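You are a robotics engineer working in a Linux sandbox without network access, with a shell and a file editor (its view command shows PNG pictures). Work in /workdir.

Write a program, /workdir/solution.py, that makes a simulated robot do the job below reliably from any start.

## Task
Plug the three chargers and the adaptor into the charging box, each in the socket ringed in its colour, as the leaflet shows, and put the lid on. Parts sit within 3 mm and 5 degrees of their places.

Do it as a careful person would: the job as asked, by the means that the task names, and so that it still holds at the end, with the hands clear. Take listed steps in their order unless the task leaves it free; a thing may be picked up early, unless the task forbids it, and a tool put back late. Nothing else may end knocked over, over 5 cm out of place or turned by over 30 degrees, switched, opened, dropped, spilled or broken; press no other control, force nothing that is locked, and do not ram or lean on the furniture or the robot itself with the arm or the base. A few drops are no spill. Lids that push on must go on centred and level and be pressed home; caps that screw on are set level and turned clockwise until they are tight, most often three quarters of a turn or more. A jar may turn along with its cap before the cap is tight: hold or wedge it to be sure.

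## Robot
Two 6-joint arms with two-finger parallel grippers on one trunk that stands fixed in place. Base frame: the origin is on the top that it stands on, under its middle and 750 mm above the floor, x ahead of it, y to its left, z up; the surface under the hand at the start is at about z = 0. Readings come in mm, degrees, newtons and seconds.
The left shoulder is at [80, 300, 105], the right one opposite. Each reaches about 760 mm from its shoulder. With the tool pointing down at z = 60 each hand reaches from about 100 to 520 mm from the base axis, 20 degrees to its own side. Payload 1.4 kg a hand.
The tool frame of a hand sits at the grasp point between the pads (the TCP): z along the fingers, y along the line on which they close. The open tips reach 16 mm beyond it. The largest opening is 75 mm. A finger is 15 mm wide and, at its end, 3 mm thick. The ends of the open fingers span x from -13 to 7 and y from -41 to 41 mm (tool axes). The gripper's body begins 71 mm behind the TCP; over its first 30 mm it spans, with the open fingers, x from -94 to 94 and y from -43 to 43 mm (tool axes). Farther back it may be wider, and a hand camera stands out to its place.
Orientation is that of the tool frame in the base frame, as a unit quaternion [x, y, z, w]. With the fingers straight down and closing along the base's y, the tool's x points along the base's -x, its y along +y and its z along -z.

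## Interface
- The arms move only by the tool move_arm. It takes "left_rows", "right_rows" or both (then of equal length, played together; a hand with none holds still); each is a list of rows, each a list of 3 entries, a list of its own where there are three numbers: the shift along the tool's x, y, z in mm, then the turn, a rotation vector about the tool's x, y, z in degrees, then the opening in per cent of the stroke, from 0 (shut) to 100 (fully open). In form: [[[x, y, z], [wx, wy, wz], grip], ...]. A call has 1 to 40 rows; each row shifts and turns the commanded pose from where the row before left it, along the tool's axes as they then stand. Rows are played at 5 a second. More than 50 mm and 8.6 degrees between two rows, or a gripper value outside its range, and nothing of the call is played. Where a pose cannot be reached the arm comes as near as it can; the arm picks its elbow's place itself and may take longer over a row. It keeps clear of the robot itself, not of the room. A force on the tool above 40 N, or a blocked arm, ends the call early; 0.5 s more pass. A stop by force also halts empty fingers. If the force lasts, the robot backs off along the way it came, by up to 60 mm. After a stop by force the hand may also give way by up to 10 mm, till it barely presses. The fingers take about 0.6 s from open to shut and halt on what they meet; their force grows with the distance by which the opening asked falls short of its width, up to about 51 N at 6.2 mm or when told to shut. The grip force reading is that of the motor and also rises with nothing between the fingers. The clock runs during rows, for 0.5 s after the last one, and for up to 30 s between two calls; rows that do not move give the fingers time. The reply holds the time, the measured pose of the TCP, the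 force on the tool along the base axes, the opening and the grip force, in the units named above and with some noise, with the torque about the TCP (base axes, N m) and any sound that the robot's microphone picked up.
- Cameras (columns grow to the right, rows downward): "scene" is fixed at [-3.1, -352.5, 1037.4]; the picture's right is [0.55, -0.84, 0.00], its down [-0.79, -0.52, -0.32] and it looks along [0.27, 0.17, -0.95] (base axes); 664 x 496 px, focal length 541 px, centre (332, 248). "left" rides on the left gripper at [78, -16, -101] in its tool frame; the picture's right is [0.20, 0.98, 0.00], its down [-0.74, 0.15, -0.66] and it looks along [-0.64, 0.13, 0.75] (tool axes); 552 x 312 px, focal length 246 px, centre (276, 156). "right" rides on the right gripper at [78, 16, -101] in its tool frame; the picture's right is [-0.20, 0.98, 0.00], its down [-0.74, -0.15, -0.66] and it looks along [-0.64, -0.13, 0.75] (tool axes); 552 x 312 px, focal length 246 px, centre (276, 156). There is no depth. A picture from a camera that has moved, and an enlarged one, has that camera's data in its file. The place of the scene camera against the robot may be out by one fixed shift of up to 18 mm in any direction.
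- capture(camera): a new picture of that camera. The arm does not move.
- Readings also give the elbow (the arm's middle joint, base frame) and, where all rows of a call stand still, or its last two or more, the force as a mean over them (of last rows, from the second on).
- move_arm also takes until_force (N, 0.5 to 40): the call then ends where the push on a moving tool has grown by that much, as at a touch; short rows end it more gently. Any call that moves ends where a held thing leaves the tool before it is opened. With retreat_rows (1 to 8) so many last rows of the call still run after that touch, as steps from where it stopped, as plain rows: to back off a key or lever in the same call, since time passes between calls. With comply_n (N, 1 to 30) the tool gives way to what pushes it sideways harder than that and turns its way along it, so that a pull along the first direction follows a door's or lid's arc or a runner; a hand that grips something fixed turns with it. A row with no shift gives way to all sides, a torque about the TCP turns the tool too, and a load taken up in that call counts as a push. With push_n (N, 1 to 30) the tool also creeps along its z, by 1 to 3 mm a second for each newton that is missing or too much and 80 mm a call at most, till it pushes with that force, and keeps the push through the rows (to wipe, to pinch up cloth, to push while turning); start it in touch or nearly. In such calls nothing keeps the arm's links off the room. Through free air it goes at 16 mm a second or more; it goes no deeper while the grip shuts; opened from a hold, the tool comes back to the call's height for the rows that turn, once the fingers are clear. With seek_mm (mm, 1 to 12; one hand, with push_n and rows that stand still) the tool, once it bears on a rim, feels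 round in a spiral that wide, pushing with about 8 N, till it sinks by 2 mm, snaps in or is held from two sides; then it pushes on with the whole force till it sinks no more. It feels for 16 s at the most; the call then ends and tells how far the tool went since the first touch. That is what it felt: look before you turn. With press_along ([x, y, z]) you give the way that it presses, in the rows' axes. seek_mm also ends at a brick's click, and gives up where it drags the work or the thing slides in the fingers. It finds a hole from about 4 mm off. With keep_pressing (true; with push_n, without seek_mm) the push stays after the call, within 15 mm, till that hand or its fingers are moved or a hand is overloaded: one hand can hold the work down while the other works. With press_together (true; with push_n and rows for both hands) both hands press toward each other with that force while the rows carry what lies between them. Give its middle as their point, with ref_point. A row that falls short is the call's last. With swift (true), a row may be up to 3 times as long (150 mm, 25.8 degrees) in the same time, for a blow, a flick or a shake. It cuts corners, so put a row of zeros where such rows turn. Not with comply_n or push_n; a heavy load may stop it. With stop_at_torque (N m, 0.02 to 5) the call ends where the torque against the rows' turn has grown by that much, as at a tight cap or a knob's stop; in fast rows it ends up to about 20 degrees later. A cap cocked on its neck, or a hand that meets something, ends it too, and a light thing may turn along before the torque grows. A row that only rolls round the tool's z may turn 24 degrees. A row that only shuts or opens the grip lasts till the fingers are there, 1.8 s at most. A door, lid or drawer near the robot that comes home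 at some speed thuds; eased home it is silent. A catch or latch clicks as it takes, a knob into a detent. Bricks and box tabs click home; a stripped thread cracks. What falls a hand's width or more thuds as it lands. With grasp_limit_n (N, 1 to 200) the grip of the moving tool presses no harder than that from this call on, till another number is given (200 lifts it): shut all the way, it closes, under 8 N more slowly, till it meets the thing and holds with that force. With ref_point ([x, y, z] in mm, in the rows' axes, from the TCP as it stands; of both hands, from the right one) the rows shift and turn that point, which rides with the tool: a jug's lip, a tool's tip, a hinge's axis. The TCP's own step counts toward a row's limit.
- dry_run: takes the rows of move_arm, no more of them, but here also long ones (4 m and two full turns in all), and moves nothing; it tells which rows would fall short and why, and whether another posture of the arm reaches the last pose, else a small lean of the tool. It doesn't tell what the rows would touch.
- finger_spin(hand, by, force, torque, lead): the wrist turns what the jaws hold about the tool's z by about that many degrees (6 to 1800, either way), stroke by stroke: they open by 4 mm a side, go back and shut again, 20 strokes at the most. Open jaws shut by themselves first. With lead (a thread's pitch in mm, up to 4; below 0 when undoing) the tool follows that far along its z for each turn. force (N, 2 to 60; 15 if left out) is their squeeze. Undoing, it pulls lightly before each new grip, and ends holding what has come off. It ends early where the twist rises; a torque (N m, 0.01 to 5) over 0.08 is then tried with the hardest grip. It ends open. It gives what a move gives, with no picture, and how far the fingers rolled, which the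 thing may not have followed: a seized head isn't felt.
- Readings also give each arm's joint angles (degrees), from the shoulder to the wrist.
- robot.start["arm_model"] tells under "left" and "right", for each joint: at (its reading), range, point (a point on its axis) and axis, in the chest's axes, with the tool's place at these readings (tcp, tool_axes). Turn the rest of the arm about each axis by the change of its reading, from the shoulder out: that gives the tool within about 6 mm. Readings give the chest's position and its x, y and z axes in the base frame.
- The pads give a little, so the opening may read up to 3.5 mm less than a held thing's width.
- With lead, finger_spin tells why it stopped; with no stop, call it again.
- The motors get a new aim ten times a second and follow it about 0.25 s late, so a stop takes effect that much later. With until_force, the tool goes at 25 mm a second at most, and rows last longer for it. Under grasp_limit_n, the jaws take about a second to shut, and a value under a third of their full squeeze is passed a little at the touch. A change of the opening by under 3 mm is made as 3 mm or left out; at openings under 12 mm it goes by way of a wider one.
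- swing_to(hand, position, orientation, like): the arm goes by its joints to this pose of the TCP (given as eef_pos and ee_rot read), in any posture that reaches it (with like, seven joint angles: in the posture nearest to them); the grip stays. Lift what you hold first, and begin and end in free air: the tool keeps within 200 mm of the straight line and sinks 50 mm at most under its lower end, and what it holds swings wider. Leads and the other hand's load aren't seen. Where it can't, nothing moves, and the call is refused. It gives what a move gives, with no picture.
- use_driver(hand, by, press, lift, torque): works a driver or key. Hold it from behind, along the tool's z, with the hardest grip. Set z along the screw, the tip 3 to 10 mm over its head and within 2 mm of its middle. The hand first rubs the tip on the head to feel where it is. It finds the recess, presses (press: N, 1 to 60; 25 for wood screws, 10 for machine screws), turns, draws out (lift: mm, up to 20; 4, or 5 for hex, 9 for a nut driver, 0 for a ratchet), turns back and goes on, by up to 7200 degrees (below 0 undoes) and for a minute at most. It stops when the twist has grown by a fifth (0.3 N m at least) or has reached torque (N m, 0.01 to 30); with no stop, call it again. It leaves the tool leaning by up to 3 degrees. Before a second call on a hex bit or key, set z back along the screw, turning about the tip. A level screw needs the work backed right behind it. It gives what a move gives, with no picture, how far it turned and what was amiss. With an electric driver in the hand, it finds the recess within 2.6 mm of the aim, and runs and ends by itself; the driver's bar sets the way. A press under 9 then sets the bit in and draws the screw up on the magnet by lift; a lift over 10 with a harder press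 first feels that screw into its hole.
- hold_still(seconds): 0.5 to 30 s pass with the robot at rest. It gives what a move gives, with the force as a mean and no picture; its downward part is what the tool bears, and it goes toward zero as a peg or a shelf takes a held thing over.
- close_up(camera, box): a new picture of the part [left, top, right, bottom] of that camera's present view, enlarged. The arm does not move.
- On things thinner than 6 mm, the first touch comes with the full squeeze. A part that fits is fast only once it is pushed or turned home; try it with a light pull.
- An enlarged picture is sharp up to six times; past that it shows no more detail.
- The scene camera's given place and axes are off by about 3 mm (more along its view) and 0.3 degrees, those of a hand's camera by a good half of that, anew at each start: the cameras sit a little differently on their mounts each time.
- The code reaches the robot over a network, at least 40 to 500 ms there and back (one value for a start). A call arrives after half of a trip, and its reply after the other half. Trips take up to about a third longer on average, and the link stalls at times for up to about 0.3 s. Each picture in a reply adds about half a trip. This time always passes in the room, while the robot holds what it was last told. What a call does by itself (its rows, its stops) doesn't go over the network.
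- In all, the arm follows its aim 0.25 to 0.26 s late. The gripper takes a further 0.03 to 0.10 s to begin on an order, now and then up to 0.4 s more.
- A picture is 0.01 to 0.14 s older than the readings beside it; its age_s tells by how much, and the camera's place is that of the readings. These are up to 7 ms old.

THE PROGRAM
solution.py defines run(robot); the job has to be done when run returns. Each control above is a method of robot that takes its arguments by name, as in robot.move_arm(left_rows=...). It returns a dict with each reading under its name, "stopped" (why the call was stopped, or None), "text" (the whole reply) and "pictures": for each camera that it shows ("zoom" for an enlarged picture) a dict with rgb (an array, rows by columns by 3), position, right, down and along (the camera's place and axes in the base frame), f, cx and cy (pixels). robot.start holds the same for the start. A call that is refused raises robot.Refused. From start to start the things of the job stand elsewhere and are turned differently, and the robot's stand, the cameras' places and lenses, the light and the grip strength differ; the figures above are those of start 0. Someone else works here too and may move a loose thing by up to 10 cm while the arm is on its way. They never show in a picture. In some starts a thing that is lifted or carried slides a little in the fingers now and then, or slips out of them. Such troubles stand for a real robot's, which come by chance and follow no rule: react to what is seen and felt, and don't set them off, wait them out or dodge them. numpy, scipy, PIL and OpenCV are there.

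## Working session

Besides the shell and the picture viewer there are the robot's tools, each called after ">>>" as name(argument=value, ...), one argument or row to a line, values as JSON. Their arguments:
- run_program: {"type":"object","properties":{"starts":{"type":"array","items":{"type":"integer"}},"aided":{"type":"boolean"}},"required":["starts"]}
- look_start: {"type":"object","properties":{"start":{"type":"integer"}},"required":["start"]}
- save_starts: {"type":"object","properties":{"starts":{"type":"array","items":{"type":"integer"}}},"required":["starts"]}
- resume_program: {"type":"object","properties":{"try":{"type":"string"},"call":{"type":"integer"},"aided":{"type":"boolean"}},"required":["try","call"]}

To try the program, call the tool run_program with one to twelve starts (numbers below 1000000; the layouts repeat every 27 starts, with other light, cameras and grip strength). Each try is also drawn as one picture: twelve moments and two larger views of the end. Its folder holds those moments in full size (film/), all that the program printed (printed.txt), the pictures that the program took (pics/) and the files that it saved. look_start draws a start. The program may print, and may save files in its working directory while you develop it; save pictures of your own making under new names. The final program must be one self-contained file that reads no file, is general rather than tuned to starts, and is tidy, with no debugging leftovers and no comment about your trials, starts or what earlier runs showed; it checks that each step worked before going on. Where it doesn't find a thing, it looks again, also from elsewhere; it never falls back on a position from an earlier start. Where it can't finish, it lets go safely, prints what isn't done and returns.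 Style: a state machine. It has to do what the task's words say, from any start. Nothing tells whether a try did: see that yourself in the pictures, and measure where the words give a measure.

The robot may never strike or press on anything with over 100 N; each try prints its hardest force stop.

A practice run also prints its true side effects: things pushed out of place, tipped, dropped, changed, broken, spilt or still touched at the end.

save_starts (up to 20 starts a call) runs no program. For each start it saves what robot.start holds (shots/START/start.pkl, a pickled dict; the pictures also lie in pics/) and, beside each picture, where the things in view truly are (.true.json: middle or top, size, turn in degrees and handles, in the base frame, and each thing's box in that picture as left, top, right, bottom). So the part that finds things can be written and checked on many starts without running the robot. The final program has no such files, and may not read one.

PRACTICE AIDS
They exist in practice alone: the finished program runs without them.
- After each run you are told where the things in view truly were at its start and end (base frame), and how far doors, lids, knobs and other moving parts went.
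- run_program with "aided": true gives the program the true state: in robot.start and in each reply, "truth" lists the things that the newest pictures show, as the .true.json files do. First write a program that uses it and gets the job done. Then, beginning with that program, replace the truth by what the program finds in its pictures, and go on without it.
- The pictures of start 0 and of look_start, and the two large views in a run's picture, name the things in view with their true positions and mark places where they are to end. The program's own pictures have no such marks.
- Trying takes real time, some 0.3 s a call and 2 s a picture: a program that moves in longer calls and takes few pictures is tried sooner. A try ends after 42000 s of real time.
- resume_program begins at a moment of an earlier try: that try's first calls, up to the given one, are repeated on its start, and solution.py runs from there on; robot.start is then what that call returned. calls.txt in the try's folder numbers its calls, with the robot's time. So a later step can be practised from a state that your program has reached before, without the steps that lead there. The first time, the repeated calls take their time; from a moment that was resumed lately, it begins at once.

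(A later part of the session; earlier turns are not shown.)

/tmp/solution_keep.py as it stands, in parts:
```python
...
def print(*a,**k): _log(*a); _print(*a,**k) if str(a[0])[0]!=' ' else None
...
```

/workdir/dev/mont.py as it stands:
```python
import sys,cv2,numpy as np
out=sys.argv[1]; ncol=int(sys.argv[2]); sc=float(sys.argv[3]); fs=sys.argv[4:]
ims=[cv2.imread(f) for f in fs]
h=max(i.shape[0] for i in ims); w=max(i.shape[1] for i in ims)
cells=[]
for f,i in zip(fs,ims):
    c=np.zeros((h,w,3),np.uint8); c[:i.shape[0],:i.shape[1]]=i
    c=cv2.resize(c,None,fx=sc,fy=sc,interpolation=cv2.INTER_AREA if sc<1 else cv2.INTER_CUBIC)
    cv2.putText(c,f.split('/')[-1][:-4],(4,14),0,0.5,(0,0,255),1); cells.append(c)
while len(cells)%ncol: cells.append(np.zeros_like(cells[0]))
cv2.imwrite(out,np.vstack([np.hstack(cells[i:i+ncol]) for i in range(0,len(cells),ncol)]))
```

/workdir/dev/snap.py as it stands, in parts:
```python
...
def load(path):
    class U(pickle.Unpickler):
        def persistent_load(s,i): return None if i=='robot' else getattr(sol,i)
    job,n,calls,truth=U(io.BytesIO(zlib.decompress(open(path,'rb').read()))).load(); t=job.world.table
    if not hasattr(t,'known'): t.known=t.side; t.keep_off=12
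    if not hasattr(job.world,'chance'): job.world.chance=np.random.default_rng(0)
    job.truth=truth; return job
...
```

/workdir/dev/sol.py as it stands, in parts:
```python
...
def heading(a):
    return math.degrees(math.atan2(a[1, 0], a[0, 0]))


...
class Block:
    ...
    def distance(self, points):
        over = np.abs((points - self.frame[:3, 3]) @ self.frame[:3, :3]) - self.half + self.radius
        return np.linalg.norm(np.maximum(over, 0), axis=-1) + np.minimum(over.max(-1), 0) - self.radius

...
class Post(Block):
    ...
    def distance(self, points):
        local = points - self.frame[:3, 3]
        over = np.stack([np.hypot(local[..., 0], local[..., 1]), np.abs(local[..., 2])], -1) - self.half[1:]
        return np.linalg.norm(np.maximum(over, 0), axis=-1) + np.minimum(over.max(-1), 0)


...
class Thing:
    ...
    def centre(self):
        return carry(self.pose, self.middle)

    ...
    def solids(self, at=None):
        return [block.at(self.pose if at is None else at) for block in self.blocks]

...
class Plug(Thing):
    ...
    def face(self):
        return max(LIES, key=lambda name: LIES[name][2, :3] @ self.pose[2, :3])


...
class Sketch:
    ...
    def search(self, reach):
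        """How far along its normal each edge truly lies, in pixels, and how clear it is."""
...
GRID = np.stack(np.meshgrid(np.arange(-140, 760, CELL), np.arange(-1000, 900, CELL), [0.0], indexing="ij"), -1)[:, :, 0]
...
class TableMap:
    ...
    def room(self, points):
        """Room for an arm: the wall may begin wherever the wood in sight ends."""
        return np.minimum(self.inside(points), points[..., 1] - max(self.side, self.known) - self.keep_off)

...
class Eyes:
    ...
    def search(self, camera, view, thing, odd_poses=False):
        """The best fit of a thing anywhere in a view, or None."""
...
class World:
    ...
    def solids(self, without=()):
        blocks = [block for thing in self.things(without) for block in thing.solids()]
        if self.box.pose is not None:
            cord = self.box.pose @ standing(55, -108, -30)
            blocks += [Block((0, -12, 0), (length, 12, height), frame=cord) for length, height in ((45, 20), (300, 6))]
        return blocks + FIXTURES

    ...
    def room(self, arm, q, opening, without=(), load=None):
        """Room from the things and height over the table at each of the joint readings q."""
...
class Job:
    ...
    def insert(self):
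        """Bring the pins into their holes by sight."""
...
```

View /workdir/runs/041_start51/film.png

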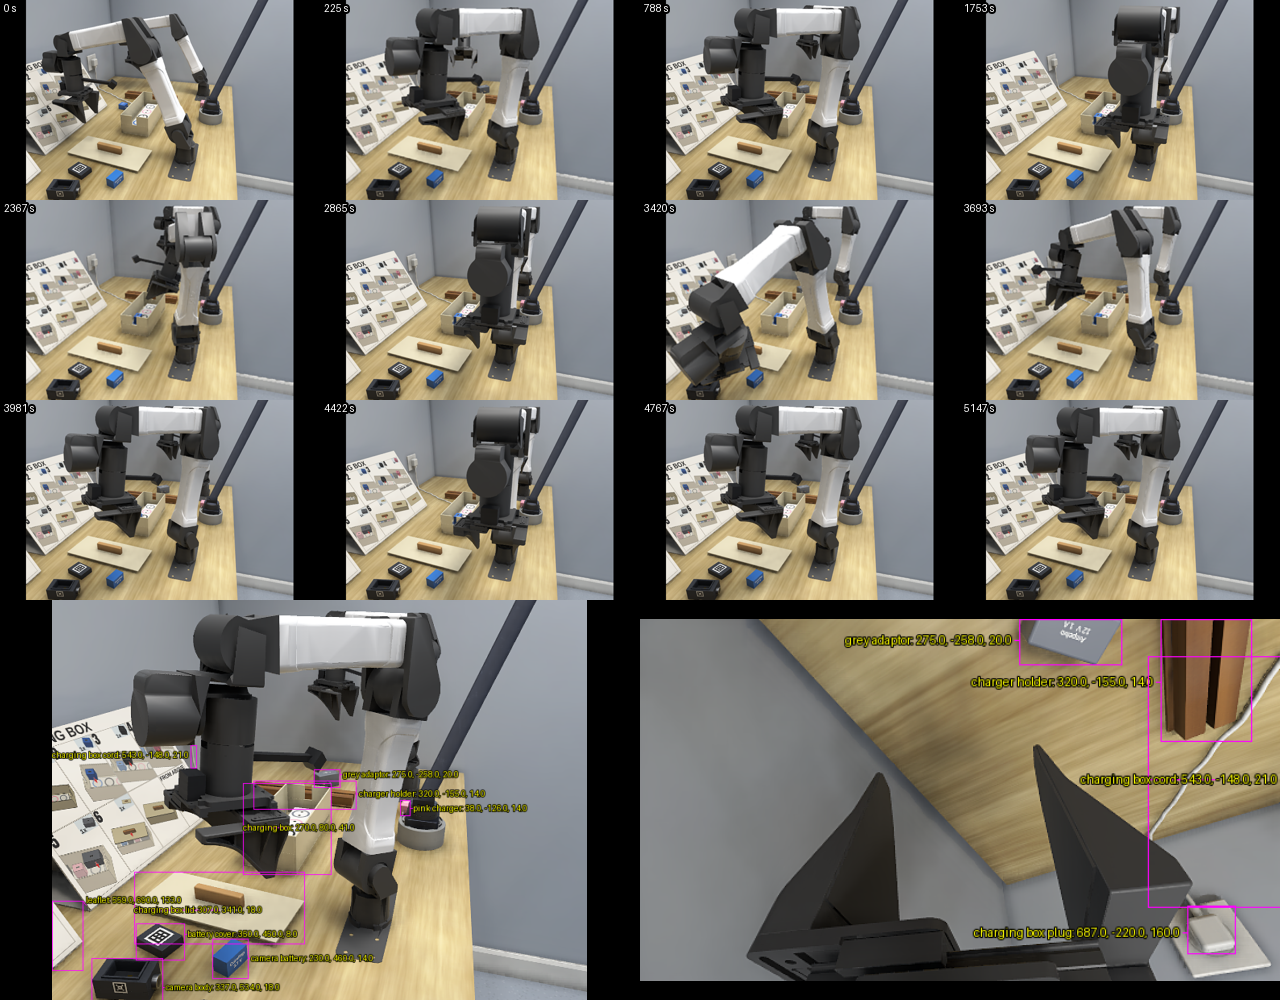

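```bash
cd /workdir && python3 dev/mont.py view/m.png 2 1.0 runs/041_start51/pics/005_scene.png runs/041_start51/pics/039_scene.png runs/041_start51/f410_identify_black.jpg runs/041_start51/f315_identify_black.jpg; cat runs/041_start51/pics/000_scene.json | head -c 900
```

```text
{"position": [-14.6, 917.8, 464.9], "right": [-0.9648, -0.2631, 0.0], "down": [-0.102, 0.3739, -0.9218], "along": [0.2425, -0.8894, -0.3876], "f": 560.9, "cx": 332.0, "cy": 248.0, "age_s": 0.108}
```

View /workdir/view/m.png

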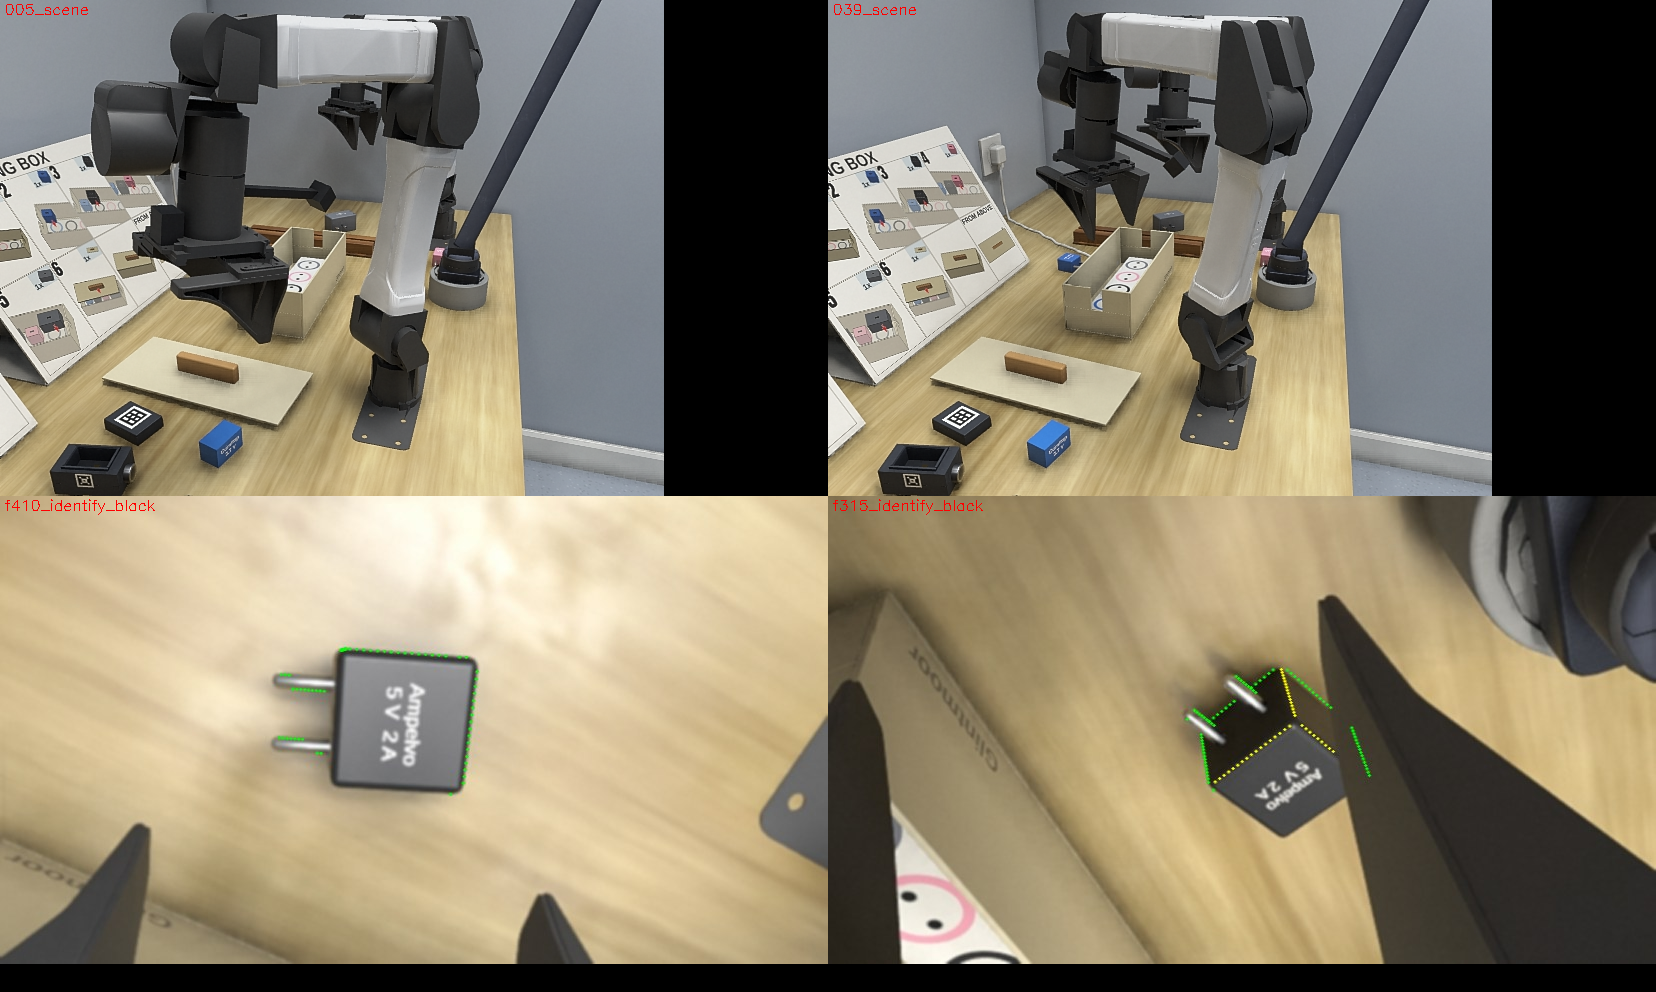

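```bash
cd /workdir && cat > /tmp/a.py <<'E'
import sys,time; sys.path.insert(0,'/workdir/dev')
from snap import *
for f in sys.argv[1:]:
    job=load(f); w=job.world; print(f)
    for t in [w.box,w.holder,w.lid]+w.plugs: print('  ',t.name,None if t.pose is None else (t.centre().round(),t.face() if isinstance(t,Plug) else '',round(heading(t.pose))),t.in_doubt,[n.round() for n in t.not_at])
E
python3 /tmp/a.py runs/041_start51/snap_093_scout.bin runs/041_start51/snap_407_inspect.bin; awk -F'[][]' '$2>=78 && $2<=280' runs/041_start51/log.txt | grep -E "identify (grey|pink|blue) m0\.[3-9]|fit (holder|box) m0\.[3-9]" | cut -c1-170; grep -B3 -A1 "cannot be taken" runs/041_start45/log.txt runs/041_start40/log.txt | cut -c1-200; python3 /tmp/a.py $(ls runs/041_start45/snap_*withdraw.bin | head -1) $(ls runs/041_start40/snap_*withdraw.bin | head -1)
```

```text
runs/041_start51/snap_093_scout.bin
   box (array([267.,  81.,   0.]), '', 0) True []
   holder None True []
   lid (array([316., 339.,   0.]), '', 175) True []
   blue (array([422., -10.,  13.]), 'back', 83) True []
   black None True []
   pink None True []
   grey None True []
runs/041_start51/snap_407_inspect.bin
   box (array([270.,  81.,   0.]), '', -1) True []
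   holder (array([ 316., -155.,    2.]), '', 0) True []
   lid (array([316., 339.,   0.]), '', 175) True []
   black (array([116.,  63.,  17.]), 'back', -158) False []
   pink (array([  35., -134.,   14.]), 'back', -3) True []
   grey (array([129.,  67.,  20.]), 'back', -154) True []
[93]   fit box m0.79 sh0.84 st0.91 li0.96 moved [ 1.  -0.6 -3.5] [-0.   1.8 -0.3] err [-1.  -0.6 -3.5]
[95]   fit box m0.68 sh0.64 st0.86 li0.97 moved [ 0.2  2.2 -2.2] [0.7 1.4 0.2] err [-2.8  3.2 -2.2]
[97]   fit box m0.58 sh0.80 st0.77 li0.81 moved [ 1.1  2.3 -4.3] [-0.4  0.3  0.5] err [-1.9  3.3 -4.3]
[99]   fit box m0.62 sh0.64 st0.81 li0.93 moved [-1.9  0.2  1. ] [-0.1  0.1 -0.1] err [-4.9  1.2  1. ]
[101]   fit box m0.72 sh0.88 st0.85 li0.90 moved [ 0.2 -2.3 -1.1] [-0.8  0.1  0. ] err [-2.8 -1.3 -1.1]
[103]   fit box m0.70 sh0.77 st0.87 li0.90 moved [ 0.1 -1.7  1. ] [0.2 0.1 0.2] err [-2.9 -0.7  1. ]
[105]   fit box m0.69 sh0.72 st0.84 li0.96 moved [ 0.3 -1.3  0.3] [-0.1  0.2 -0.1] err [-2.7 -0.3  0.3]
[114]   identify grey m0.35 sh0.99 st0.56 li0.92 ha0.46 pin48/0.81 moved [-0.2 -0.   1. ] [-0.8  0.2  0.9] err [-170.5  307.7    0.8]
[126]   fit box m0.74 sh0.87 st0.85 li0.97 moved [-0.1 20.6  9.1] [ 3.6 -3.3 -0.9] err [-3.1 21.6  9.1]
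[128]   fit box m0.69 sh0.86 st0.87 li0.82 moved [-1.1 -3.6 -1.1] [-0.5  0.5 -0. ] err [-4.1 -2.6 -1.1]
[130]   fit box m0.70 sh0.72 st0.86 li0.96 moved [ 1.9 -1.3  1.2] [0.  0.3 0.1] err [-1.1 -0.3  1.2]
[132]   fit box m0.63 sh0.76 st0.84 li0.81 moved [ 2.4  2.1 -1. ] [ 0.1 -0.1  0.1] err [-0.7  3.1 -1. ]
[134]   fit box m0.70 sh0.64 st0.90 li0.94 moved [ 1.6  0.3 -0.1] [ 0.3  0.3 -0.2] err [-1.4  1.3 -0.1]
[136]   fit box m0.71 sh0.84 st0.83 li0.95 moved [-1.  -0.7  0.5] [ 0.   0.1 -0.1] err [-4.   0.3  0.5]
[144]   identify grey m0.42 sh0.73 st0.70 li0.65 ha0.04 pin48/0.80 moved [-0.4  0.  -0.1] [-0.1  0.2 -0.2] err [-142.   317.6   -1.6]
[149]   identify pink m0.75 sh1.00 st0.91 li0.87 ha0.19 pin48/0.90 moved [0.8 0.5 0.1] [ 0.1 -0.  -0. ] err [-3.2  1.6 -1.2]
[183]   fit holder m0.68 sh0.73 st0.89 li0.85 moved [-0.9  2.4 -2. ] [-0.1  0.5 -0.4] err [-8.9  1.4 -2. ]
runs/041_start45/log.txt-[326]    move {} [ 0.3 -2.6  0.3] [0.1 0.5 0.6] ['head pan, tilt: [-36.1, 59.0]']
runs/041_start45/log.txt-[327]   identify grey m0.72 sh1.00 st0.85 li0.99 ha0.11 pin48/0.75 moved [ 0.7 -0.4 -0.2] [-3.3 -1.7  0.5] err [-0.1 -3.8  3.1]
runs/041_start45/log.txt-[327] == choose  t=601 real=790
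runs/041_start45/log.txt:[327] !! SETBACK the grey part cannot be taken where it lies
runs/041_start45/log.txt-[327] == withdraw  t=601 real=815
--
runs/041_start40/log.txt-[101]    move {} [-1.9 -2.5 -0.6] [ 0.1 -0.2 -0.1] ['head pan, tilt: [-33.7, 61.4]']
runs/041_start40/log.txt-[102]   identify blue m0.82 sh1.00 st0.95 li0.86 ha0.05 pin48/0.90 moved [ 0.4  0.5 -1.1] [ 0.6  0.3 -1.5] err [ 1.8  2.1 -1.4]
runs/041_start40/log.txt-[102] == choose  t=190 real=373
runs/041_start40/log.txt:[102] !! SETBACK the blue part cannot be taken where it lies
runs/041_start40/log.txt-[102] == withdraw  t=190 real=409
runs/041_start45/snap_327_withdraw.bin
   box (array([ 273., -322.,   -1.]), '', 0) True []
   holder (array([ 319., -560.,    2.]), '', -1) True []
   lid (array([282., -78.,   0.]), '', 12) True []
   grey None True [array([ 367., -663.,   23.])]
runs/041_start40/snap_102_withdraw.bin
   box (array([ 270., -321.,    0.]), '', 0) True []
   holder (array([ 319., -559.,    0.]), '', 0) True []
   lid (array([216., -84.,   0.]), '', 4) True []
   blue None True [array([ 393., -187.,   11.])]
   black (array([ 396., -364.,   17.]), 'back', 175) True []
   pink (array([ 101., -592.,   15.]), 'back', 154) True []
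   grey (array([ 199., -501.,   23.]), 'back', -163) True []
```

```bash
cd /workdir && grep -o "head pan, tilt: \[[^]]*\]" runs/041_start45/log.txt | sort | uniq -c | head -5; cat > /tmp/b.py <<'E'
import sys,glob; sys.path.insert(0,'/workdir/dev')
from snap import *
job=load(sorted(glob.glob('runs/041_start47/snap_*_scout.bin'))[0]); t=job.world.table
print('far',[(int(y),int(f)) for y,f in zip(GRID[0,::20,1],t.far[::20])])
E
python3 /tmp/b.py; python3 - <<'E'
import re
log=open('/workdir/runs/041_start47/log.txt').read().split('\n')
for l in log[:330]:
    m=re.search(r'identify black m(\S+).*err \[(.*)\]',l)
    if '==' in l and not re.search('choose|withdraw|bring',l) or '!!' in l or 'move {' in l: print(l[:150])
    elif m and (float(m[1])>0.33 or sum(abs(float(x)) for x in m[2].split())<70): print(re.sub(r'moved.*err','err',l)[:150])
E
```

```text
    296 head pan, tilt: [-36.1, 59.0]
far [(-1000, 756), (-920, 756), (-840, 756), (-760, 756), (-680, 384), (-600, 332), (-520, 332), (-440, 756), (-360, 756), (-280, 756), (-200, 756), (-120, 756), (-40, 500), (40, 500), (120, 500), (200, 504), (280, 504), (360, 504), (440, 696), (520, 468), (600, 468), (680, 756), (760, 756), (840, 756)]
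[0] == begin  t=0 real=0
[1] == survey  t=0 real=2
[13]   identify black m0.41 sh0.75 st0.70 li0.92 ha0.31 pin29/0.60 err [202.6 498.3   1.5]
[14]   identify black m0.66 sh0.99 st0.90 li0.84 ha0.22 pin48/0.89 err [ 0.   0.3 -2.9]
[15] == inspect  t=6 real=74
[31] == take blue left w34 tilt -11 q[-39.  49. -31.  62.   3. -24.] t=65 real=131
[39]    move {'until_force': 14} [ 3.6 -2.1 -0.4] [-0.1  0.3 -0.2] []
[44] == set_down table [420.  77.  13.] tilt -12 q[-34.  37. -11.  57. -10.  53.] t=85 real=158
[49]    move {'until_force': 8} [ 1.2 -0.8  0.7] [ 0.4 -0.1  0. ] []
[52] == inspect  t=104 real=175
[69] == take blue right w34 tilt -44 q[ 38.  36.  -3.  25.  32. -46.] t=151 real=214
[77]    move {'until_force': 14} [1.3 0.9 1.3] [0.2 0.2 0. ] []
[78]    move {'until_force': 14} [0.1 0.2 1.4] [-0.1  0.2 -0.1] []
[85] == set_down holder [ 335. -156.   27.] tilt 47 q[-2. 14. 39. 39. 46. 83.] t=174 real=235
[95]    move {'until_force': 6} [ 1.1 -0.3  0.1] [ 0.1 -0.1  0.1] []
[96]    move {'until_force': 6} [0.  0.3 1. ] [-0.1  0.1 -0.2] []
[97]    move {'until_force': 8} [-0.4 -0.6  2.7] [-1.2  0.4 -0.1] []
[100] == inspect  t=201 real=260
[106] == take blue left w34 tilt -27 q[-56.  46. -34.  54. -15.  29.] t=216 real=276
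[111]    move {'until_force': 14} [ 2.  -3.6  1.8] [0.  0.3 0.1] []
[116] == insert socket [270. 168.  34.] tilt -27 q[-38. -18.  43.  43.  15. -37.] t=232 real=290
[132]    move {'until_force': 10} [-1.   0.5  5.5] [ 0.5  1.2 -0.5] []
[133] == push_home  t=255 real=316
[135]    move {} [-1.8  0.1 10. ] [ 0.6  0.2 -0.4] []
[136]    move {} [-0.5  0.5 15.5] [ 0.  -0.3 -0.2] []
[137]    move {} [ 1.4 -1.1 19.2] [ 0.9 -2.8 -0.5] ['heard: snap']
[141] == check_plug  t=268 real=329
[142] == next_part  t=268 real=329
[142] == inspect  t=268 real=345
[146]   identify black m0.50 sh0.93 st0.86 li0.72 ha0.63 pin36/0.77 err [-1.6  0.6 -1.2]
[155]   identify black m0.51 sh1.00 st0.90 li0.66 ha0.69 pin48/0.83 err [-0.5  0.8 -0.4]
[158]   identify black m0.20 sh0.96 st0.49 li0.96 ha0.63 pin42/0.46 err [0.9 7.3 1.9]
[162] !! SETBACK the black part is not where it was
[166] == survey  t=332 real=489
[193] == scout  t=388 real=654
[328]   identify black m-0.16 sh0.49 st0.21 li0.82 ha0.68 pin0/0.00 err [ 22.6 -37.8  -0.3]
[331] !! SETBACK not found: black
[335] == survey  t=762 real=1234
[341]   identify black m0.66 sh0.99 st0.90 li0.84 ha0.22 pin48/0.90 err [ 0.1  0.3 -3.3]
[341] == inspect  t=767 real=1253
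[344]   identify black m0.52 sh0.87 st0.83 li0.79 ha0.51 pin25/0.80 err [-2.2  0.7 -0.4]
[345] == take black right w40 tilt -8 q[  79.   20.   13.   57.    8. -103.] t=785 real=1271
[350]    move {'until_force': 14} [-0.4  1.3  0.4] [-0.5  0.1 -0.1] []
[356] == set_down table [138. -90.  17.] tilt -8 q[70. -8. 45. 46. -5. 36.] t=804 real=1289
[360]    move {'until_force': 8} [0.3 0.1 0.1] [ 0.1  0.4 -0.3] ["stopped in row 11 (right hand): the force on the tool changed by as much as was aske
[363] == inspect  t=825 real=1305
[367]   identify black m0.65 sh1.00 st0.91 li0.99 ha0.79 pin48/0.94 err [-1.6 -1.1 -1.2]
[368] == take black right w40 tilt -47 q[101. -27.  65.  31. -44.  60.] t=832 real=1314
[373]    move {'until_force': 14} [0.1 1.1 0.8] [-0.4  0.2  0.1] []
[380] == set_down holder [ 333. -155.   27.] tilt 42 q[ 0. 10. 38. 41. 41. 86.] t=851 real=1329
[390]    move {'until_force': 6} [ 0.  -0.6  0.9] [0.2 0.1 0. ] []
[391]    move {'until_force': 6} [ 0.1 -0.4  1.1] [0.1 0.1 0. ] []
[392]    move {'until_force': 8} [-0.5 -1.8  2.2] [-0.8  0.4 -0.1] []
[395] == inspect  t=878 real=1355
[400]   identify black m0.62 sh0.58 st0.91 li0.99 ha0.38 pin0/0.00 err [-1.7  0.5 -3.3]
[401] == take black right w40 tilt -19 q[ 27.   8.  22.  51.  16. -66.] t=891 real=1367
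[409]    move {'until_force': 14} [-0.6  0.1  0.9] [0.1 0.3 0.2] []
[415] == insert socket [273. 115.  35.] tilt -20 q[ 66.  42. -33.  71. -19.  61.] t=911 real=1383
```

View /workdir/runs/041_start47/film.png

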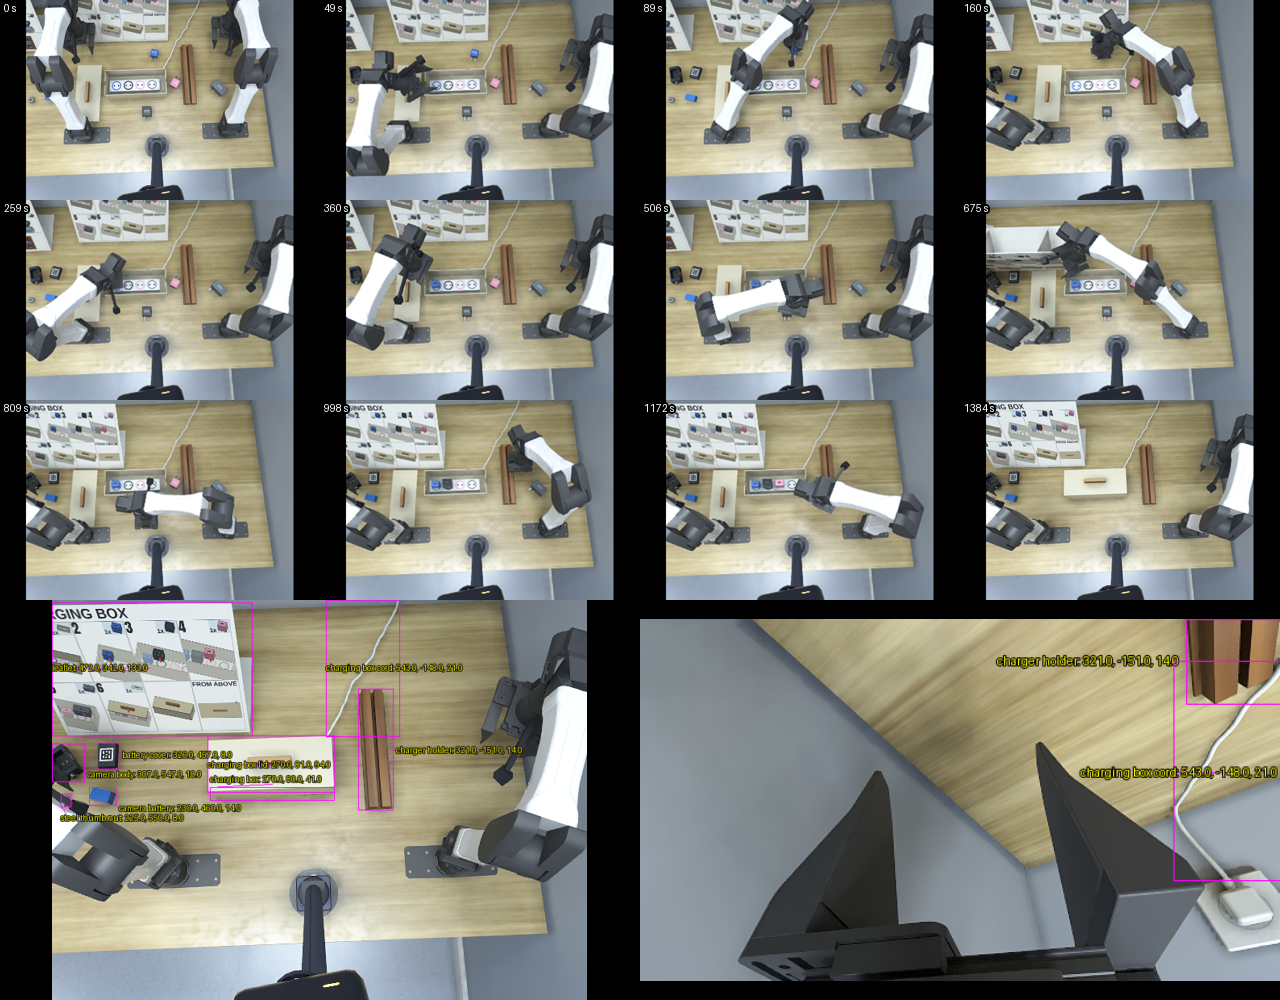

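```bash
cd /workdir && sed -n '/^class View/,/^class Doubt/p' src/50_vision.py; sed -n '1,/^class View/p' src/50_vision.py; sed -n '/^class Sketch/,/^class Fit/p' src/50_vision.py
```

```text
class View:
    """A picture and its camera's pose; fingers and balls are parts of the robot that may be in it."""

    def __init__(self, picture, camera, wood, fingers=(), balls=()):
        self.rgb = cv2.GaussianBlur(picture["rgb"].astype(np.float32), (0, 0), 0.7)
        self.f, self.centre = picture["f"], np.array([picture["cx"], picture["cy"]]) - 0.5
        self.size = np.array(self.rgb.shape[1::-1])
        self.pose, self.eye, self.fingers, self.maps = camera, camera[:3, 3], fingers, {}
        self.clear = np.ones(self.rgb.shape[:2], np.float32)
        for piece in fingers:
            cv2.fillConvexPoly(self.clear, cv2.convexHull(self.project(piece).round().astype(np.int32)), 0.0)
        for *centre, radius in balls:
            if (depth := self.depth(centre)) > 2 * radius:
                cv2.circle(self.clear, self.project(centre).astype(int).tolist(), int(self.f * radius / depth), 0.0, -1)
        light, red, yellow = (tones(self.rgb[::4, ::4]) - wood).reshape(-1, 3).T
        wooden = (np.abs(red) < 0.06) & (np.abs(yellow) < 0.09)
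        exposure = np.median(light[wooden]).clip(-0.35, 0.35) if wooden.mean() > 0.15 else 0
        self.wood = (wood + (exposure, 0, 0)).astype(np.float32)

    def depth(self, points):
        return (points - self.eye) @ self.pose[:3, 2]

    def project(self, points):
        local = (points - self.eye) @ self.pose[:3, :3]
        return self.centre + self.f * local[..., :2] / np.maximum(local[..., 2:], 1.0)

    def inside(self, pixels, border=2):
        return ((pixels >= border) & (pixels <= self.size - 1 - border)).all(-1)

    def sample(self, image, pixels):
        """The image's values at a two-dimensional array of pixels; 0 outside."""
        return cv2.remap(image, pixels.astype(np.float32), None, cv2.INTER_LINEAR)

    def shows(self, points):
        """Which of a two-dimensional array of points lie in the picture, clear of the robot."""
        return (self.sample(self.clear, self.project(points)) > 0.9) & (self.depth(points) > 20)

    def likeness(self, paint):
        """How like a paint each pixel is, from 0 to 1."""
        if paint not in self.maps:
            light, red, yellow = np.moveaxis(tones(self.rgb) - self.wood, -1, 0)
            (darkest, lightest), reds, yellows = PAINTS[paint]
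            if self.fingers:  # a hand shades what its camera sees, and sees the lamp's gleam on it
                darkest, lightest = darkest - 0.8, lightest + 0.55
            hue = ((red - reds[0]) / reds[1]) ** 2 + ((yellow - yellows[0]) / yellows[1]) ** 2
            murk = 1 + 1.6 * np.maximum(-1.1 - light, 0)  # hue tells little in the dark
            misfit = ((light - light.clip(darkest, lightest)) / 0.15) ** 2 + hue / murk ** 2
            self.maps[paint] = 1 / (1 + (misfit / 4) ** 2)
        return self.maps[paint]

    def edge_map(self, spread):
        """For each direction, how strong an edge lies within about `spread` pixels, from 0 to 1."""
        if spread == 0 and 0 not in self.maps:
            light = cv2.GaussianBlur(self.rgb.mean(2), (0, 0), 3) + 40
            dx, dy = (cv2.Sobel(self.rgb, -1, *order, scale=1 / 4) for order in ((1, 0), (0, 1)))
            across = np.array([cv2.GaussianBlur(contrast(dx * math.cos(a) + dy * math.sin(a)) / light, (0, 0), 0.7)
                               for a in np.arange(BINS) * math.pi / BINS])
            strength = np.maximum(across - np.roll(across, BINS // 2, 0), 0) ** 2
            self.maps[0] = strength / (strength + max(0.05, 2 * np.median(across)) ** 2)
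        elif spread not in self.maps:
            disc = cv2.getStructuringElement(cv2.MORPH_ELLIPSE, (spread // 2 * 2 + 1,) * 2)
            self.maps[spread] = np.array([cv2.GaussianBlur(cv2.dilate(layer, disc), (0, 0), spread / 1.5)
                                          for layer in self.edge_map(0)])
        return self.maps[spread]


class Doubt:
# ---------------------------------------------------------------- pictures

# Colours against the table's wood, in logarithms: the range of brightness,
# then the middle and the width of red-green and of yellow-blue.
PAINTS = {
    "wood": ((-0.9, 0.7), (0.0, 0.06), (0.02, 0.11)),
    "blue": ((-1.1, 0.4), (-0.45, 0.15), (-0.95, 0.28)),
    "black": ((-3.0, -0.2), (-0.11, 0.08), (-0.36, 0.15)),
    "pink": ((-0.5, 0.7), (0.23, 0.10), (-0.28, 0.13)),
    "grey": ((-0.9, 0.0), (-0.14, 0.05), (-0.42, 0.11)),
    "brown": ((-1.3, 0.0), (0.21, 0.09), (0.15, 0.22)),
    "pale": ((-0.2, 0.7), (-0.06, 0.05), (-0.19, 0.08)),
    "white": ((0.3, 1.2), (-0.11, 0.05), (-0.35, 0.09)),
    "plain": ((-0.5, 0.9), (-0.10, 0.06), (-0.35, 0.11)),
}
BINS = 8  # directions of edges


def tones(rgb):
    red, green, blue = np.moveaxis(np.log(rgb + np.float32(8)), -1, 0)
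    return np.stack([(red + green + blue) / 3, red - green, (red + green) / 2 - blue], -1)


def wood_tone(rgb):
    """The table's colour in a camera's picture."""
    light, red, yellow = (all_tones := tones(rgb[::3, ::3].reshape(-1, 3))).T
    wooden = (yellow > 0.25) & (yellow < 0.9) & (red > 0) & (red < 0.3) & (light > 4.2)
    return np.median(all_tones[wooden], 0) if wooden.mean() > 0.03 else np.array([4.95, 0.12, 0.38])


def contrast(change):
    """The size of a change of colour, in which hue counts for more than shade."""
    red, green, blue = np.moveaxis(change, -1, 0)
    return np.sqrt(((red + green + blue) / 3) ** 2 + 4 * (red - green) ** 2 + ((red + green) - 2 * blue) ** 2 / 2)


class View:
class Sketch:
    """The edges and painted patches of a thing that a view should show, in the thing's frame."""

    def __init__(self, view, thing, where, others, held=False):
        self.view, self.held = view, held
        eye = carry(inverse(where), view.eye)
        spacing = max(2.0, thing.spacing * min(np.linalg.norm(eye) / 400, 1))
        edges = [np.c_[rows, np.tile((0, part), (len(rows), 1))]
                 for part, rows in enumerate(block.edges(eye, spacing) for block in thing.blocks)]
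        patches = [(block.paint, block.patches(eye, 3 * thing.spacing)) for block in thing.blocks if block.paint]
        for middle, inner, outer, paint in thing.marks:
            angles = np.linspace(0, 2 * math.pi, 36 if inner else 12, endpoint=False)
            rays = np.c_[np.cos(angles), np.sin(angles), np.zeros(len(angles))]
            edges += [np.c_[middle + radius * rays, np.cross(rays, (0, 0, 1)), rays, np.tile((1.5, sign, -1), (len(rays), 1))]
                      for radius, sign in ((inner, -1), (outer, 1)) if radius]
            patches += [(paint, middle + (inner + outer) / 2 * rays[::3])] * bool(paint)
        edges = np.vstack(edges)
        self.whole = edges[:, 9].sum()

        def shown(points):
            placed = carry(where, points)
            hidden = np.zeros(len(points), bool)
            for block in thing.blocks:
                hidden |= block.hides(eye, points, 0.1 + 0.42 * block.radius)
            for block in others:
                hidden |= block.hides(view.eye, placed, 0.1)
            for piece in view.fingers if held else ():
                hidden |= covered(ConvexHull(piece).equations, view.eye, placed, 2.2)
            return ~hidden

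        edges = edges[view.inside(view.project(carry(where, edges[:, :3])), -50)]
        edges = edges[shown(edges[:, :3])]
        self.points, self.directions, self.outward = edges[:, :3], edges[:, 3:6], edges[:, 6:9]
        self.weights, self.signs, self.parts = edges[:, 9:].T  # a sign tells the lighter side
        outline = (self.parts == 0) & (self.weights == 1) & (isinstance(thing, Plug) and not held)
        self.halo = (thing.name, self.points[outline] + 4 * self.outward[outline])
        self.patches = [(paint, points[shown(points)]) for paint, points in patches if len(points)]
        self.place(where)

    def place(self, where):
        """Find the edges' pixels and outward normals in the picture."""
        self.pixels = self.view.project(carry(where, self.points))
        along, out = (self.view.project(carry(where, self.points + step / 10)) - self.pixels
                      for step in (self.directions, self.outward))
        self.normals = unit(along[:, ::-1] * (-1, 1))
        self.normals *= np.where((self.normals * out).sum(1, keepdims=True) < 0, -1, 1)
        self.scales = self.view.f / np.maximum(self.view.depth(carry(where, self.points)), 1.0)  # pixels a mm

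    def look_up(self, points, poses):
        """Rows and columns of the points under each pose, and which of them can be seen."""
        pixels = self.view.project(carry(poses, points))
        columns, rows = np.moveaxis(pixels.round().clip(0, self.view.size - 1).astype(int), -1, 0)
        return rows, columns, self.view.inside(pixels) * (1.0 if self.held else self.view.clear[rows, columns])

    def strength(self, poses, spread, pick):
        """For each pose: the weight of the picked edges that are in sight, and their mean strength."""
        bins = np.round(np.arctan2(*self.normals[pick].T[::-1]) * BINS / math.pi).astype(int) % BINS
        rows, columns, seen = self.look_up(self.points[pick], poses)
        seen = seen * self.weights[pick]
        return seen.sum(1), (self.view.edge_map(spread)[bins, rows, columns] * seen).sum(1) / (seen.sum(1) + 1e-6)

    def likeness(self, poses, patches, unseen=0.0):
        """For each pose: how like their paints the patches in sight are."""
        likes, counts = np.zeros((2, len(poses)))
        for paint, points in patches:
            if len(points):
                rows, columns, seen = self.look_up(points[::1 + len(points) // 40], poses)
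                likes += (self.view.likeness(paint)[rows, columns] * seen).sum(1) / (seen.sum(1) + 1)
                counts += seen.sum(1) / (seen.sum(1) + 1)
        return (likes + 0.01 * unseen) / (counts + 0.01)

    def merit(self, poses, spread, every=1):
        """How well each pose explains the picture: near 0.8 at best, near 0 by chance."""
        weight, strength = self.strength(poses, spread, slice(None, None, every))
        halo = self.likeness(poses, [self.halo]) * (0.25 if self.view.fingers else 0.5)
        colour = 0.5 * (self.likeness(poses, self.patches, 0.5) - 0.5) - halo
        return (every * weight / self.whole) ** 0.35 * (strength - 0.3 + colour)

    def slopes(self, doubt, start, scores):
        """How the edges' pixels move with the doubt's scores: (edges, 2, scores)."""
        poses = doubt.poses(start, np.vstack([scores, scores + 1e-3 * np.eye(len(scores))]))
        pixels = self.view.project(carry(poses, self.points))
        return np.moveaxis(pixels[1:] - pixels[0], 0, -1) / 1e-3

    def search(self, reach):
        """How far along its normal each edge truly lies, in pixels, and how clear it is."""
        view = self.view
        steps = np.arange(-reach - 1, reach + 1.01, 0.25)
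        lines = self.pixels[:, None] + steps[:, None] * self.normals[:, None]
        beside = (self.normals[:, ::-1] * (-1, 1) * np.where(self.signs == 0, 1.3, 0.5)[:, None])[:, None]
        colours = sum(view.sample(view.rgb, lines + k * beside) for k in (-1, 0, 1)) / 3
        lightest = colours.min(2)
        change = np.where(self.signs[:, None] == 0, contrast(colours[:, 6:] - colours[:, :-6]),
                          self.signs[:, None] * (lightest[:, 6:] - lightest[:, :-6]))
        change = change / (colours.mean((1, 2))[:, None] + 40)
        before, middle, after, steps = change[:, :-2], change[:, 1:-1], change[:, 2:], steps[4:-4]
        peaks = np.maximum(middle, 0) * (middle >= before) * (middle > after)
        best = (np.sqrt(peaks) * np.exp(-0.5 * (steps / reach) ** 2)).argmax(1)
        before, middle, after, peaks = (a[np.arange(len(best)), best] for a in (before, middle, after, peaks))
        found = steps[best] + 0.125 * ((before - after) / (before + after - 2 * middle - 1e-9)).clip(-1, 1)
        usable = view.inside(lines[:, [0, -1]]).all(1)
        if not self.held:
            usable &= view.sample(view.clear, lines[:, ::4]).min(1) > 0.5
        return found, usable * peaks ** 2 / (peaks ** 2 + 0.06 ** 2)


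class Fit:
```

```bash
cd /workdir && cat > dev/idfit.py <<'E'
import sys,glob,re,numpy as np
rows=[]
for d in sorted(sum([glob.glob(f'/workdir/runs/{a}*') for a in sys.argv[1:]],[])):
    try: log=open(d+'/log.txt').read()
    except: continue
    state=''
    for l in log.split('\n'):
        m=re.match(r'\[\d+\] == (\w+)',l)
        if m: state=m[1]
        m=re.match(r'\[(\d+)\]   identify (\w+) m(\S+) sh(\S+) st(\S+) li(\S+) ha(\S+) pin(\d+)/(\S+) .* err \[(.*?)\]',l)
        if m:
            e=np.array(m[10].split(),float); rows.append((d.split('/')[-1],int(m[1]),state,m[2],[float(m[k]) for k in range(3,10)],np.linalg.norm(e[:2])))
X=np.array([r[4] for r in rows]); E=np.array([r[5] for r in rows]); N=np.array([r[3] for r in rows]); S=np.array([r[2] for r in rows])
true=E<np.where(S=='survey',22,12); false=E>45
if __name__=='__main__':
    print(len(rows),true.sum(),false.sum())
    print('false, high'); seen=set()
    for k in np.flatnonzero(false&(X[:,0]>0.40)):
        key=(rows[k][0],rows[k][3],round(X[k,0],1),round(E[k]/30))
        if key not in seen: print(*rows[k][:4],X[k],round(E[k]))
        seen.add(key)
    print('true, low')
    for k in np.flatnonzero(true&(X[:,0]<0.55)&(S=='inspect')): print(*rows[k][:4],X[k],round(E[k]))
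E
python3 dev/idfit.py 037 038 039 04
```

```text
3222 605 2577
false, high
037_start2 212 inspect black [ 0.43  1.    0.71  0.93  0.6  48.    0.47] 567
037_start2 223 inspect black [ 0.48  0.71  0.73  0.94  0.39 18.    0.66] 651
039_start20 241 scout black [ 0.45  1.    0.71  0.98  0.66 48.    0.53] 465
041_start47 13 survey black [ 0.41  0.75  0.7   0.92  0.31 29.    0.6 ] 538
041_start51 144 scout grey [4.2e-01 7.3e-01 7.0e-01 6.5e-01 4.0e-02 4.8e+01 8.0e-01] 348
041_start51 506 scout black [ 0.43  1.    0.73  0.98  0.73 48.    0.47] 463
041_start51 516 inspect black [0.48 0.45 0.86 0.96 0.58 9.   0.61] 537
041_start51 1471 scout black [ 0.55  1.    0.77  0.98  0.64 48.    0.59] 453
041_start51 1685 scout black [0.43 0.69 0.77 0.9  0.31 0.   0.  ] 544
041_start51 1696 inspect black [ 0.47  1.    0.68  0.87  0.32 48.    0.69] 457
041_start51 1911 scout black [ 0.53  0.51  0.84  0.94  0.08 48.    0.79] 194
041_start51 1989 scout black [ 0.49  0.58  0.72  0.91  0.14 48.    0.83] 338
true, low
039_start17 247 inspect pink [0.5  0.73 0.82 0.82 0.15 5.   0.04] 3
039_start20 137 inspect black [ 0.52  0.91  0.89  0.73  0.64 32.    0.83] 2
039_start20 146 inspect black [ 0.48  1.    0.89  0.64  0.71 48.    0.78] 2
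039_start20 151 inspect black [ 0.14  0.97  0.46  0.96  0.63 44.    0.39] 7
039_start20 421 inspect black [ 0.5   1.    0.87  0.63  0.52 48.    0.79] 2
041_start47 146 inspect black [ 0.5   0.93  0.86  0.72  0.63 36.    0.77] 2
041_start47 155 inspect black [ 0.51  1.    0.9   0.66  0.69 48.    0.83] 1
041_start47 158 inspect black [ 0.2   0.96  0.49  0.96  0.63 42.    0.46] 7
041_start47 344 inspect black [ 0.52  0.87  0.83  0.79  0.51 25.    0.8 ] 2
041_start51 410 inspect black [ 0.51  0.46  0.93  0.99  0.83 21.    0.79] 5
041_start51 1850 inspect black [ 0.54  0.46  0.92  0.99  0.63 13.    0.9 ] 4
```

```bash
cd /workdir && cat > dev/tmap.py <<'E'
import sys,glob; sys.path.insert(0,'/workdir/dev')
from snap import *
def pic(job,label):
    w=job.world; t=w.table; im=np.zeros(t.bare.shape+(3,),np.uint8)+60
    im[t.bare]=(60,140,190); im[t.plain&~t.bare]=(230,230,230); im[t.plain&t.bare]=(120,200,230)
    r=t.room(GRID); im[np.abs(r)<2.5]=(0,0,255)
    for b in w.solids(): im[np.abs(b.distance(GRID+(0,0,5)))<2.2]=(0,255,0)
    im=np.ascontiguousarray(cv2.resize(im[::-1,::-1],None,fx=1.6,fy=1.6,interpolation=0)); cv2.putText(im,label,(5,350),0,.5,(0,255,255)); return im
if __name__=='__main__':
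    ims=[pic(load(f),f[-32:]) for f in sys.argv[1:]]; ims+=[ims[0]*0]*(len(ims)%2)
    cv2.imwrite('/workdir/view/m.png',np.vstack([np.hstack(ims[k:k+2]) for k in range(0,len(ims),2)]))
E
ls runs/041_start45/snap_3[23]* runs/041_start40/snap_10* runs/041_start40/snap_*take* | head -20; python3 dev/tmap.py runs/041_start45/snap_327_choose.bin $(ls runs/041_start45/snap_3[3-9]*take.bin | head -1) runs/041_start40/snap_102_choose.bin $(ls runs/041_start40/snap_*take.bin | head -1) runs/041_start47/snap_193_scout.bin runs/041_start47/snap_331_withdraw.bin
```

```text
runs/041_start40/snap_102_choose.bin
runs/041_start40/snap_102_withdraw.bin
runs/041_start40/snap_106_choose.bin
runs/041_start40/snap_106_survey.bin
runs/041_start40/snap_220_take.bin
runs/041_start40/snap_242_take.bin
runs/041_start40/snap_272_take.bin
runs/041_start40/snap_313_take.bin
runs/041_start40/snap_348_take.bin
runs/041_start40/snap_388_take.bin
runs/041_start40/snap_411_take.bin
runs/041_start40/snap_444_take.bin
runs/041_start40/snap_483_take.bin
runs/041_start40/snap_505_take.bin
runs/041_start40/snap_536_take.bin
runs/041_start40/snap_578_take.bin
runs/041_start45/snap_323_check_plug.bin
runs/041_start45/snap_324_choose.bin
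runs/041_start45/snap_324_inspect.bin
runs/041_start45/snap_324_next_part.bin
```

View /workdir/view/m.png

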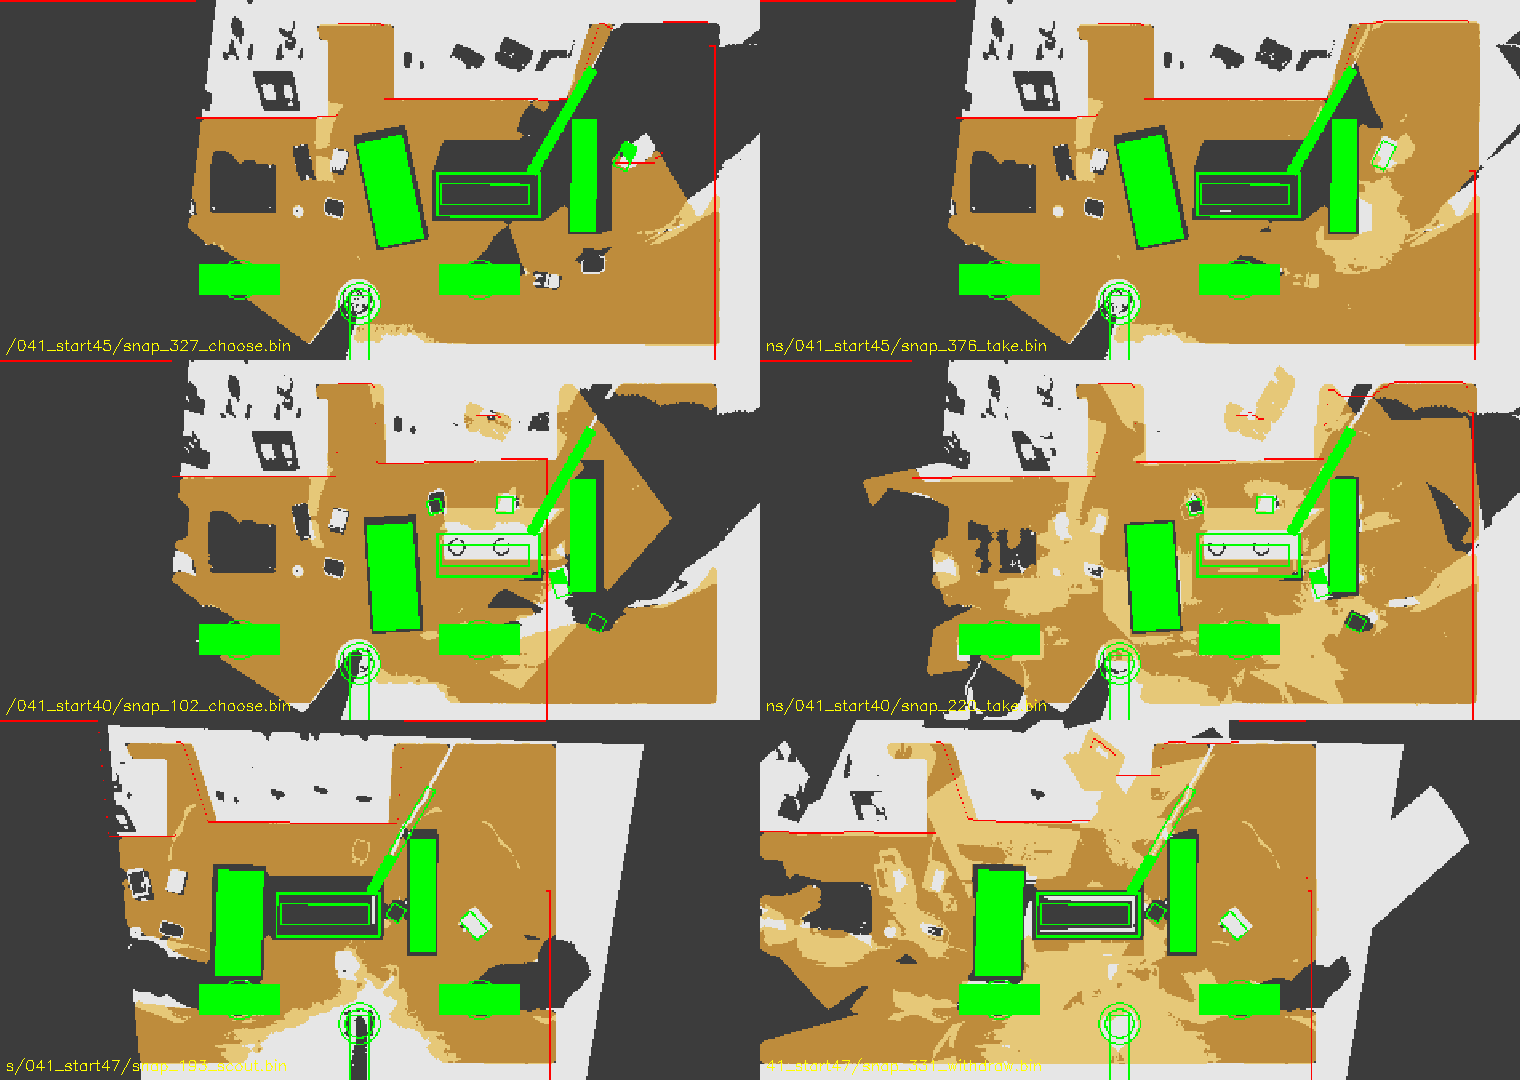

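```bash
cd /workdir && grep "==" runs/041_start40/log.txt | head -12 | cut -c1-80; python3 dev/mont.py view/m.png 3 0.75 $(ls runs/041_start40/pics/*scene.png | head -6); ls runs/041_start40/pics/*scene.png
```

```text
[0] == begin  t=0 real=0
[1] == survey  t=0 real=1
[67] == scout  t=77 real=248
[99] == choose  t=164 real=334
[99] == inspect  t=164 real=362
[102] == choose  t=190 real=373
[102] == withdraw  t=190 real=409
[106] == choose  t=207 real=417
[106] == survey  t=207 real=417
[127] == scout  t=259 real=537
[208] == withdraw  t=474 real=873
[212] == choose  t=484 real=878
runs/041_start40/pics/000_scene.png
runs/041_start40/pics/001_scene.png
runs/041_start40/pics/005_scene.png
runs/041_start40/pics/035_scene.png
runs/041_start40/pics/062_scene.png
runs/041_start40/pics/135_scene.png
runs/041_start40/pics/144_scene.png
runs/041_start40/pics/153_scene.png
runs/041_start40/pics/253_scene.png
```

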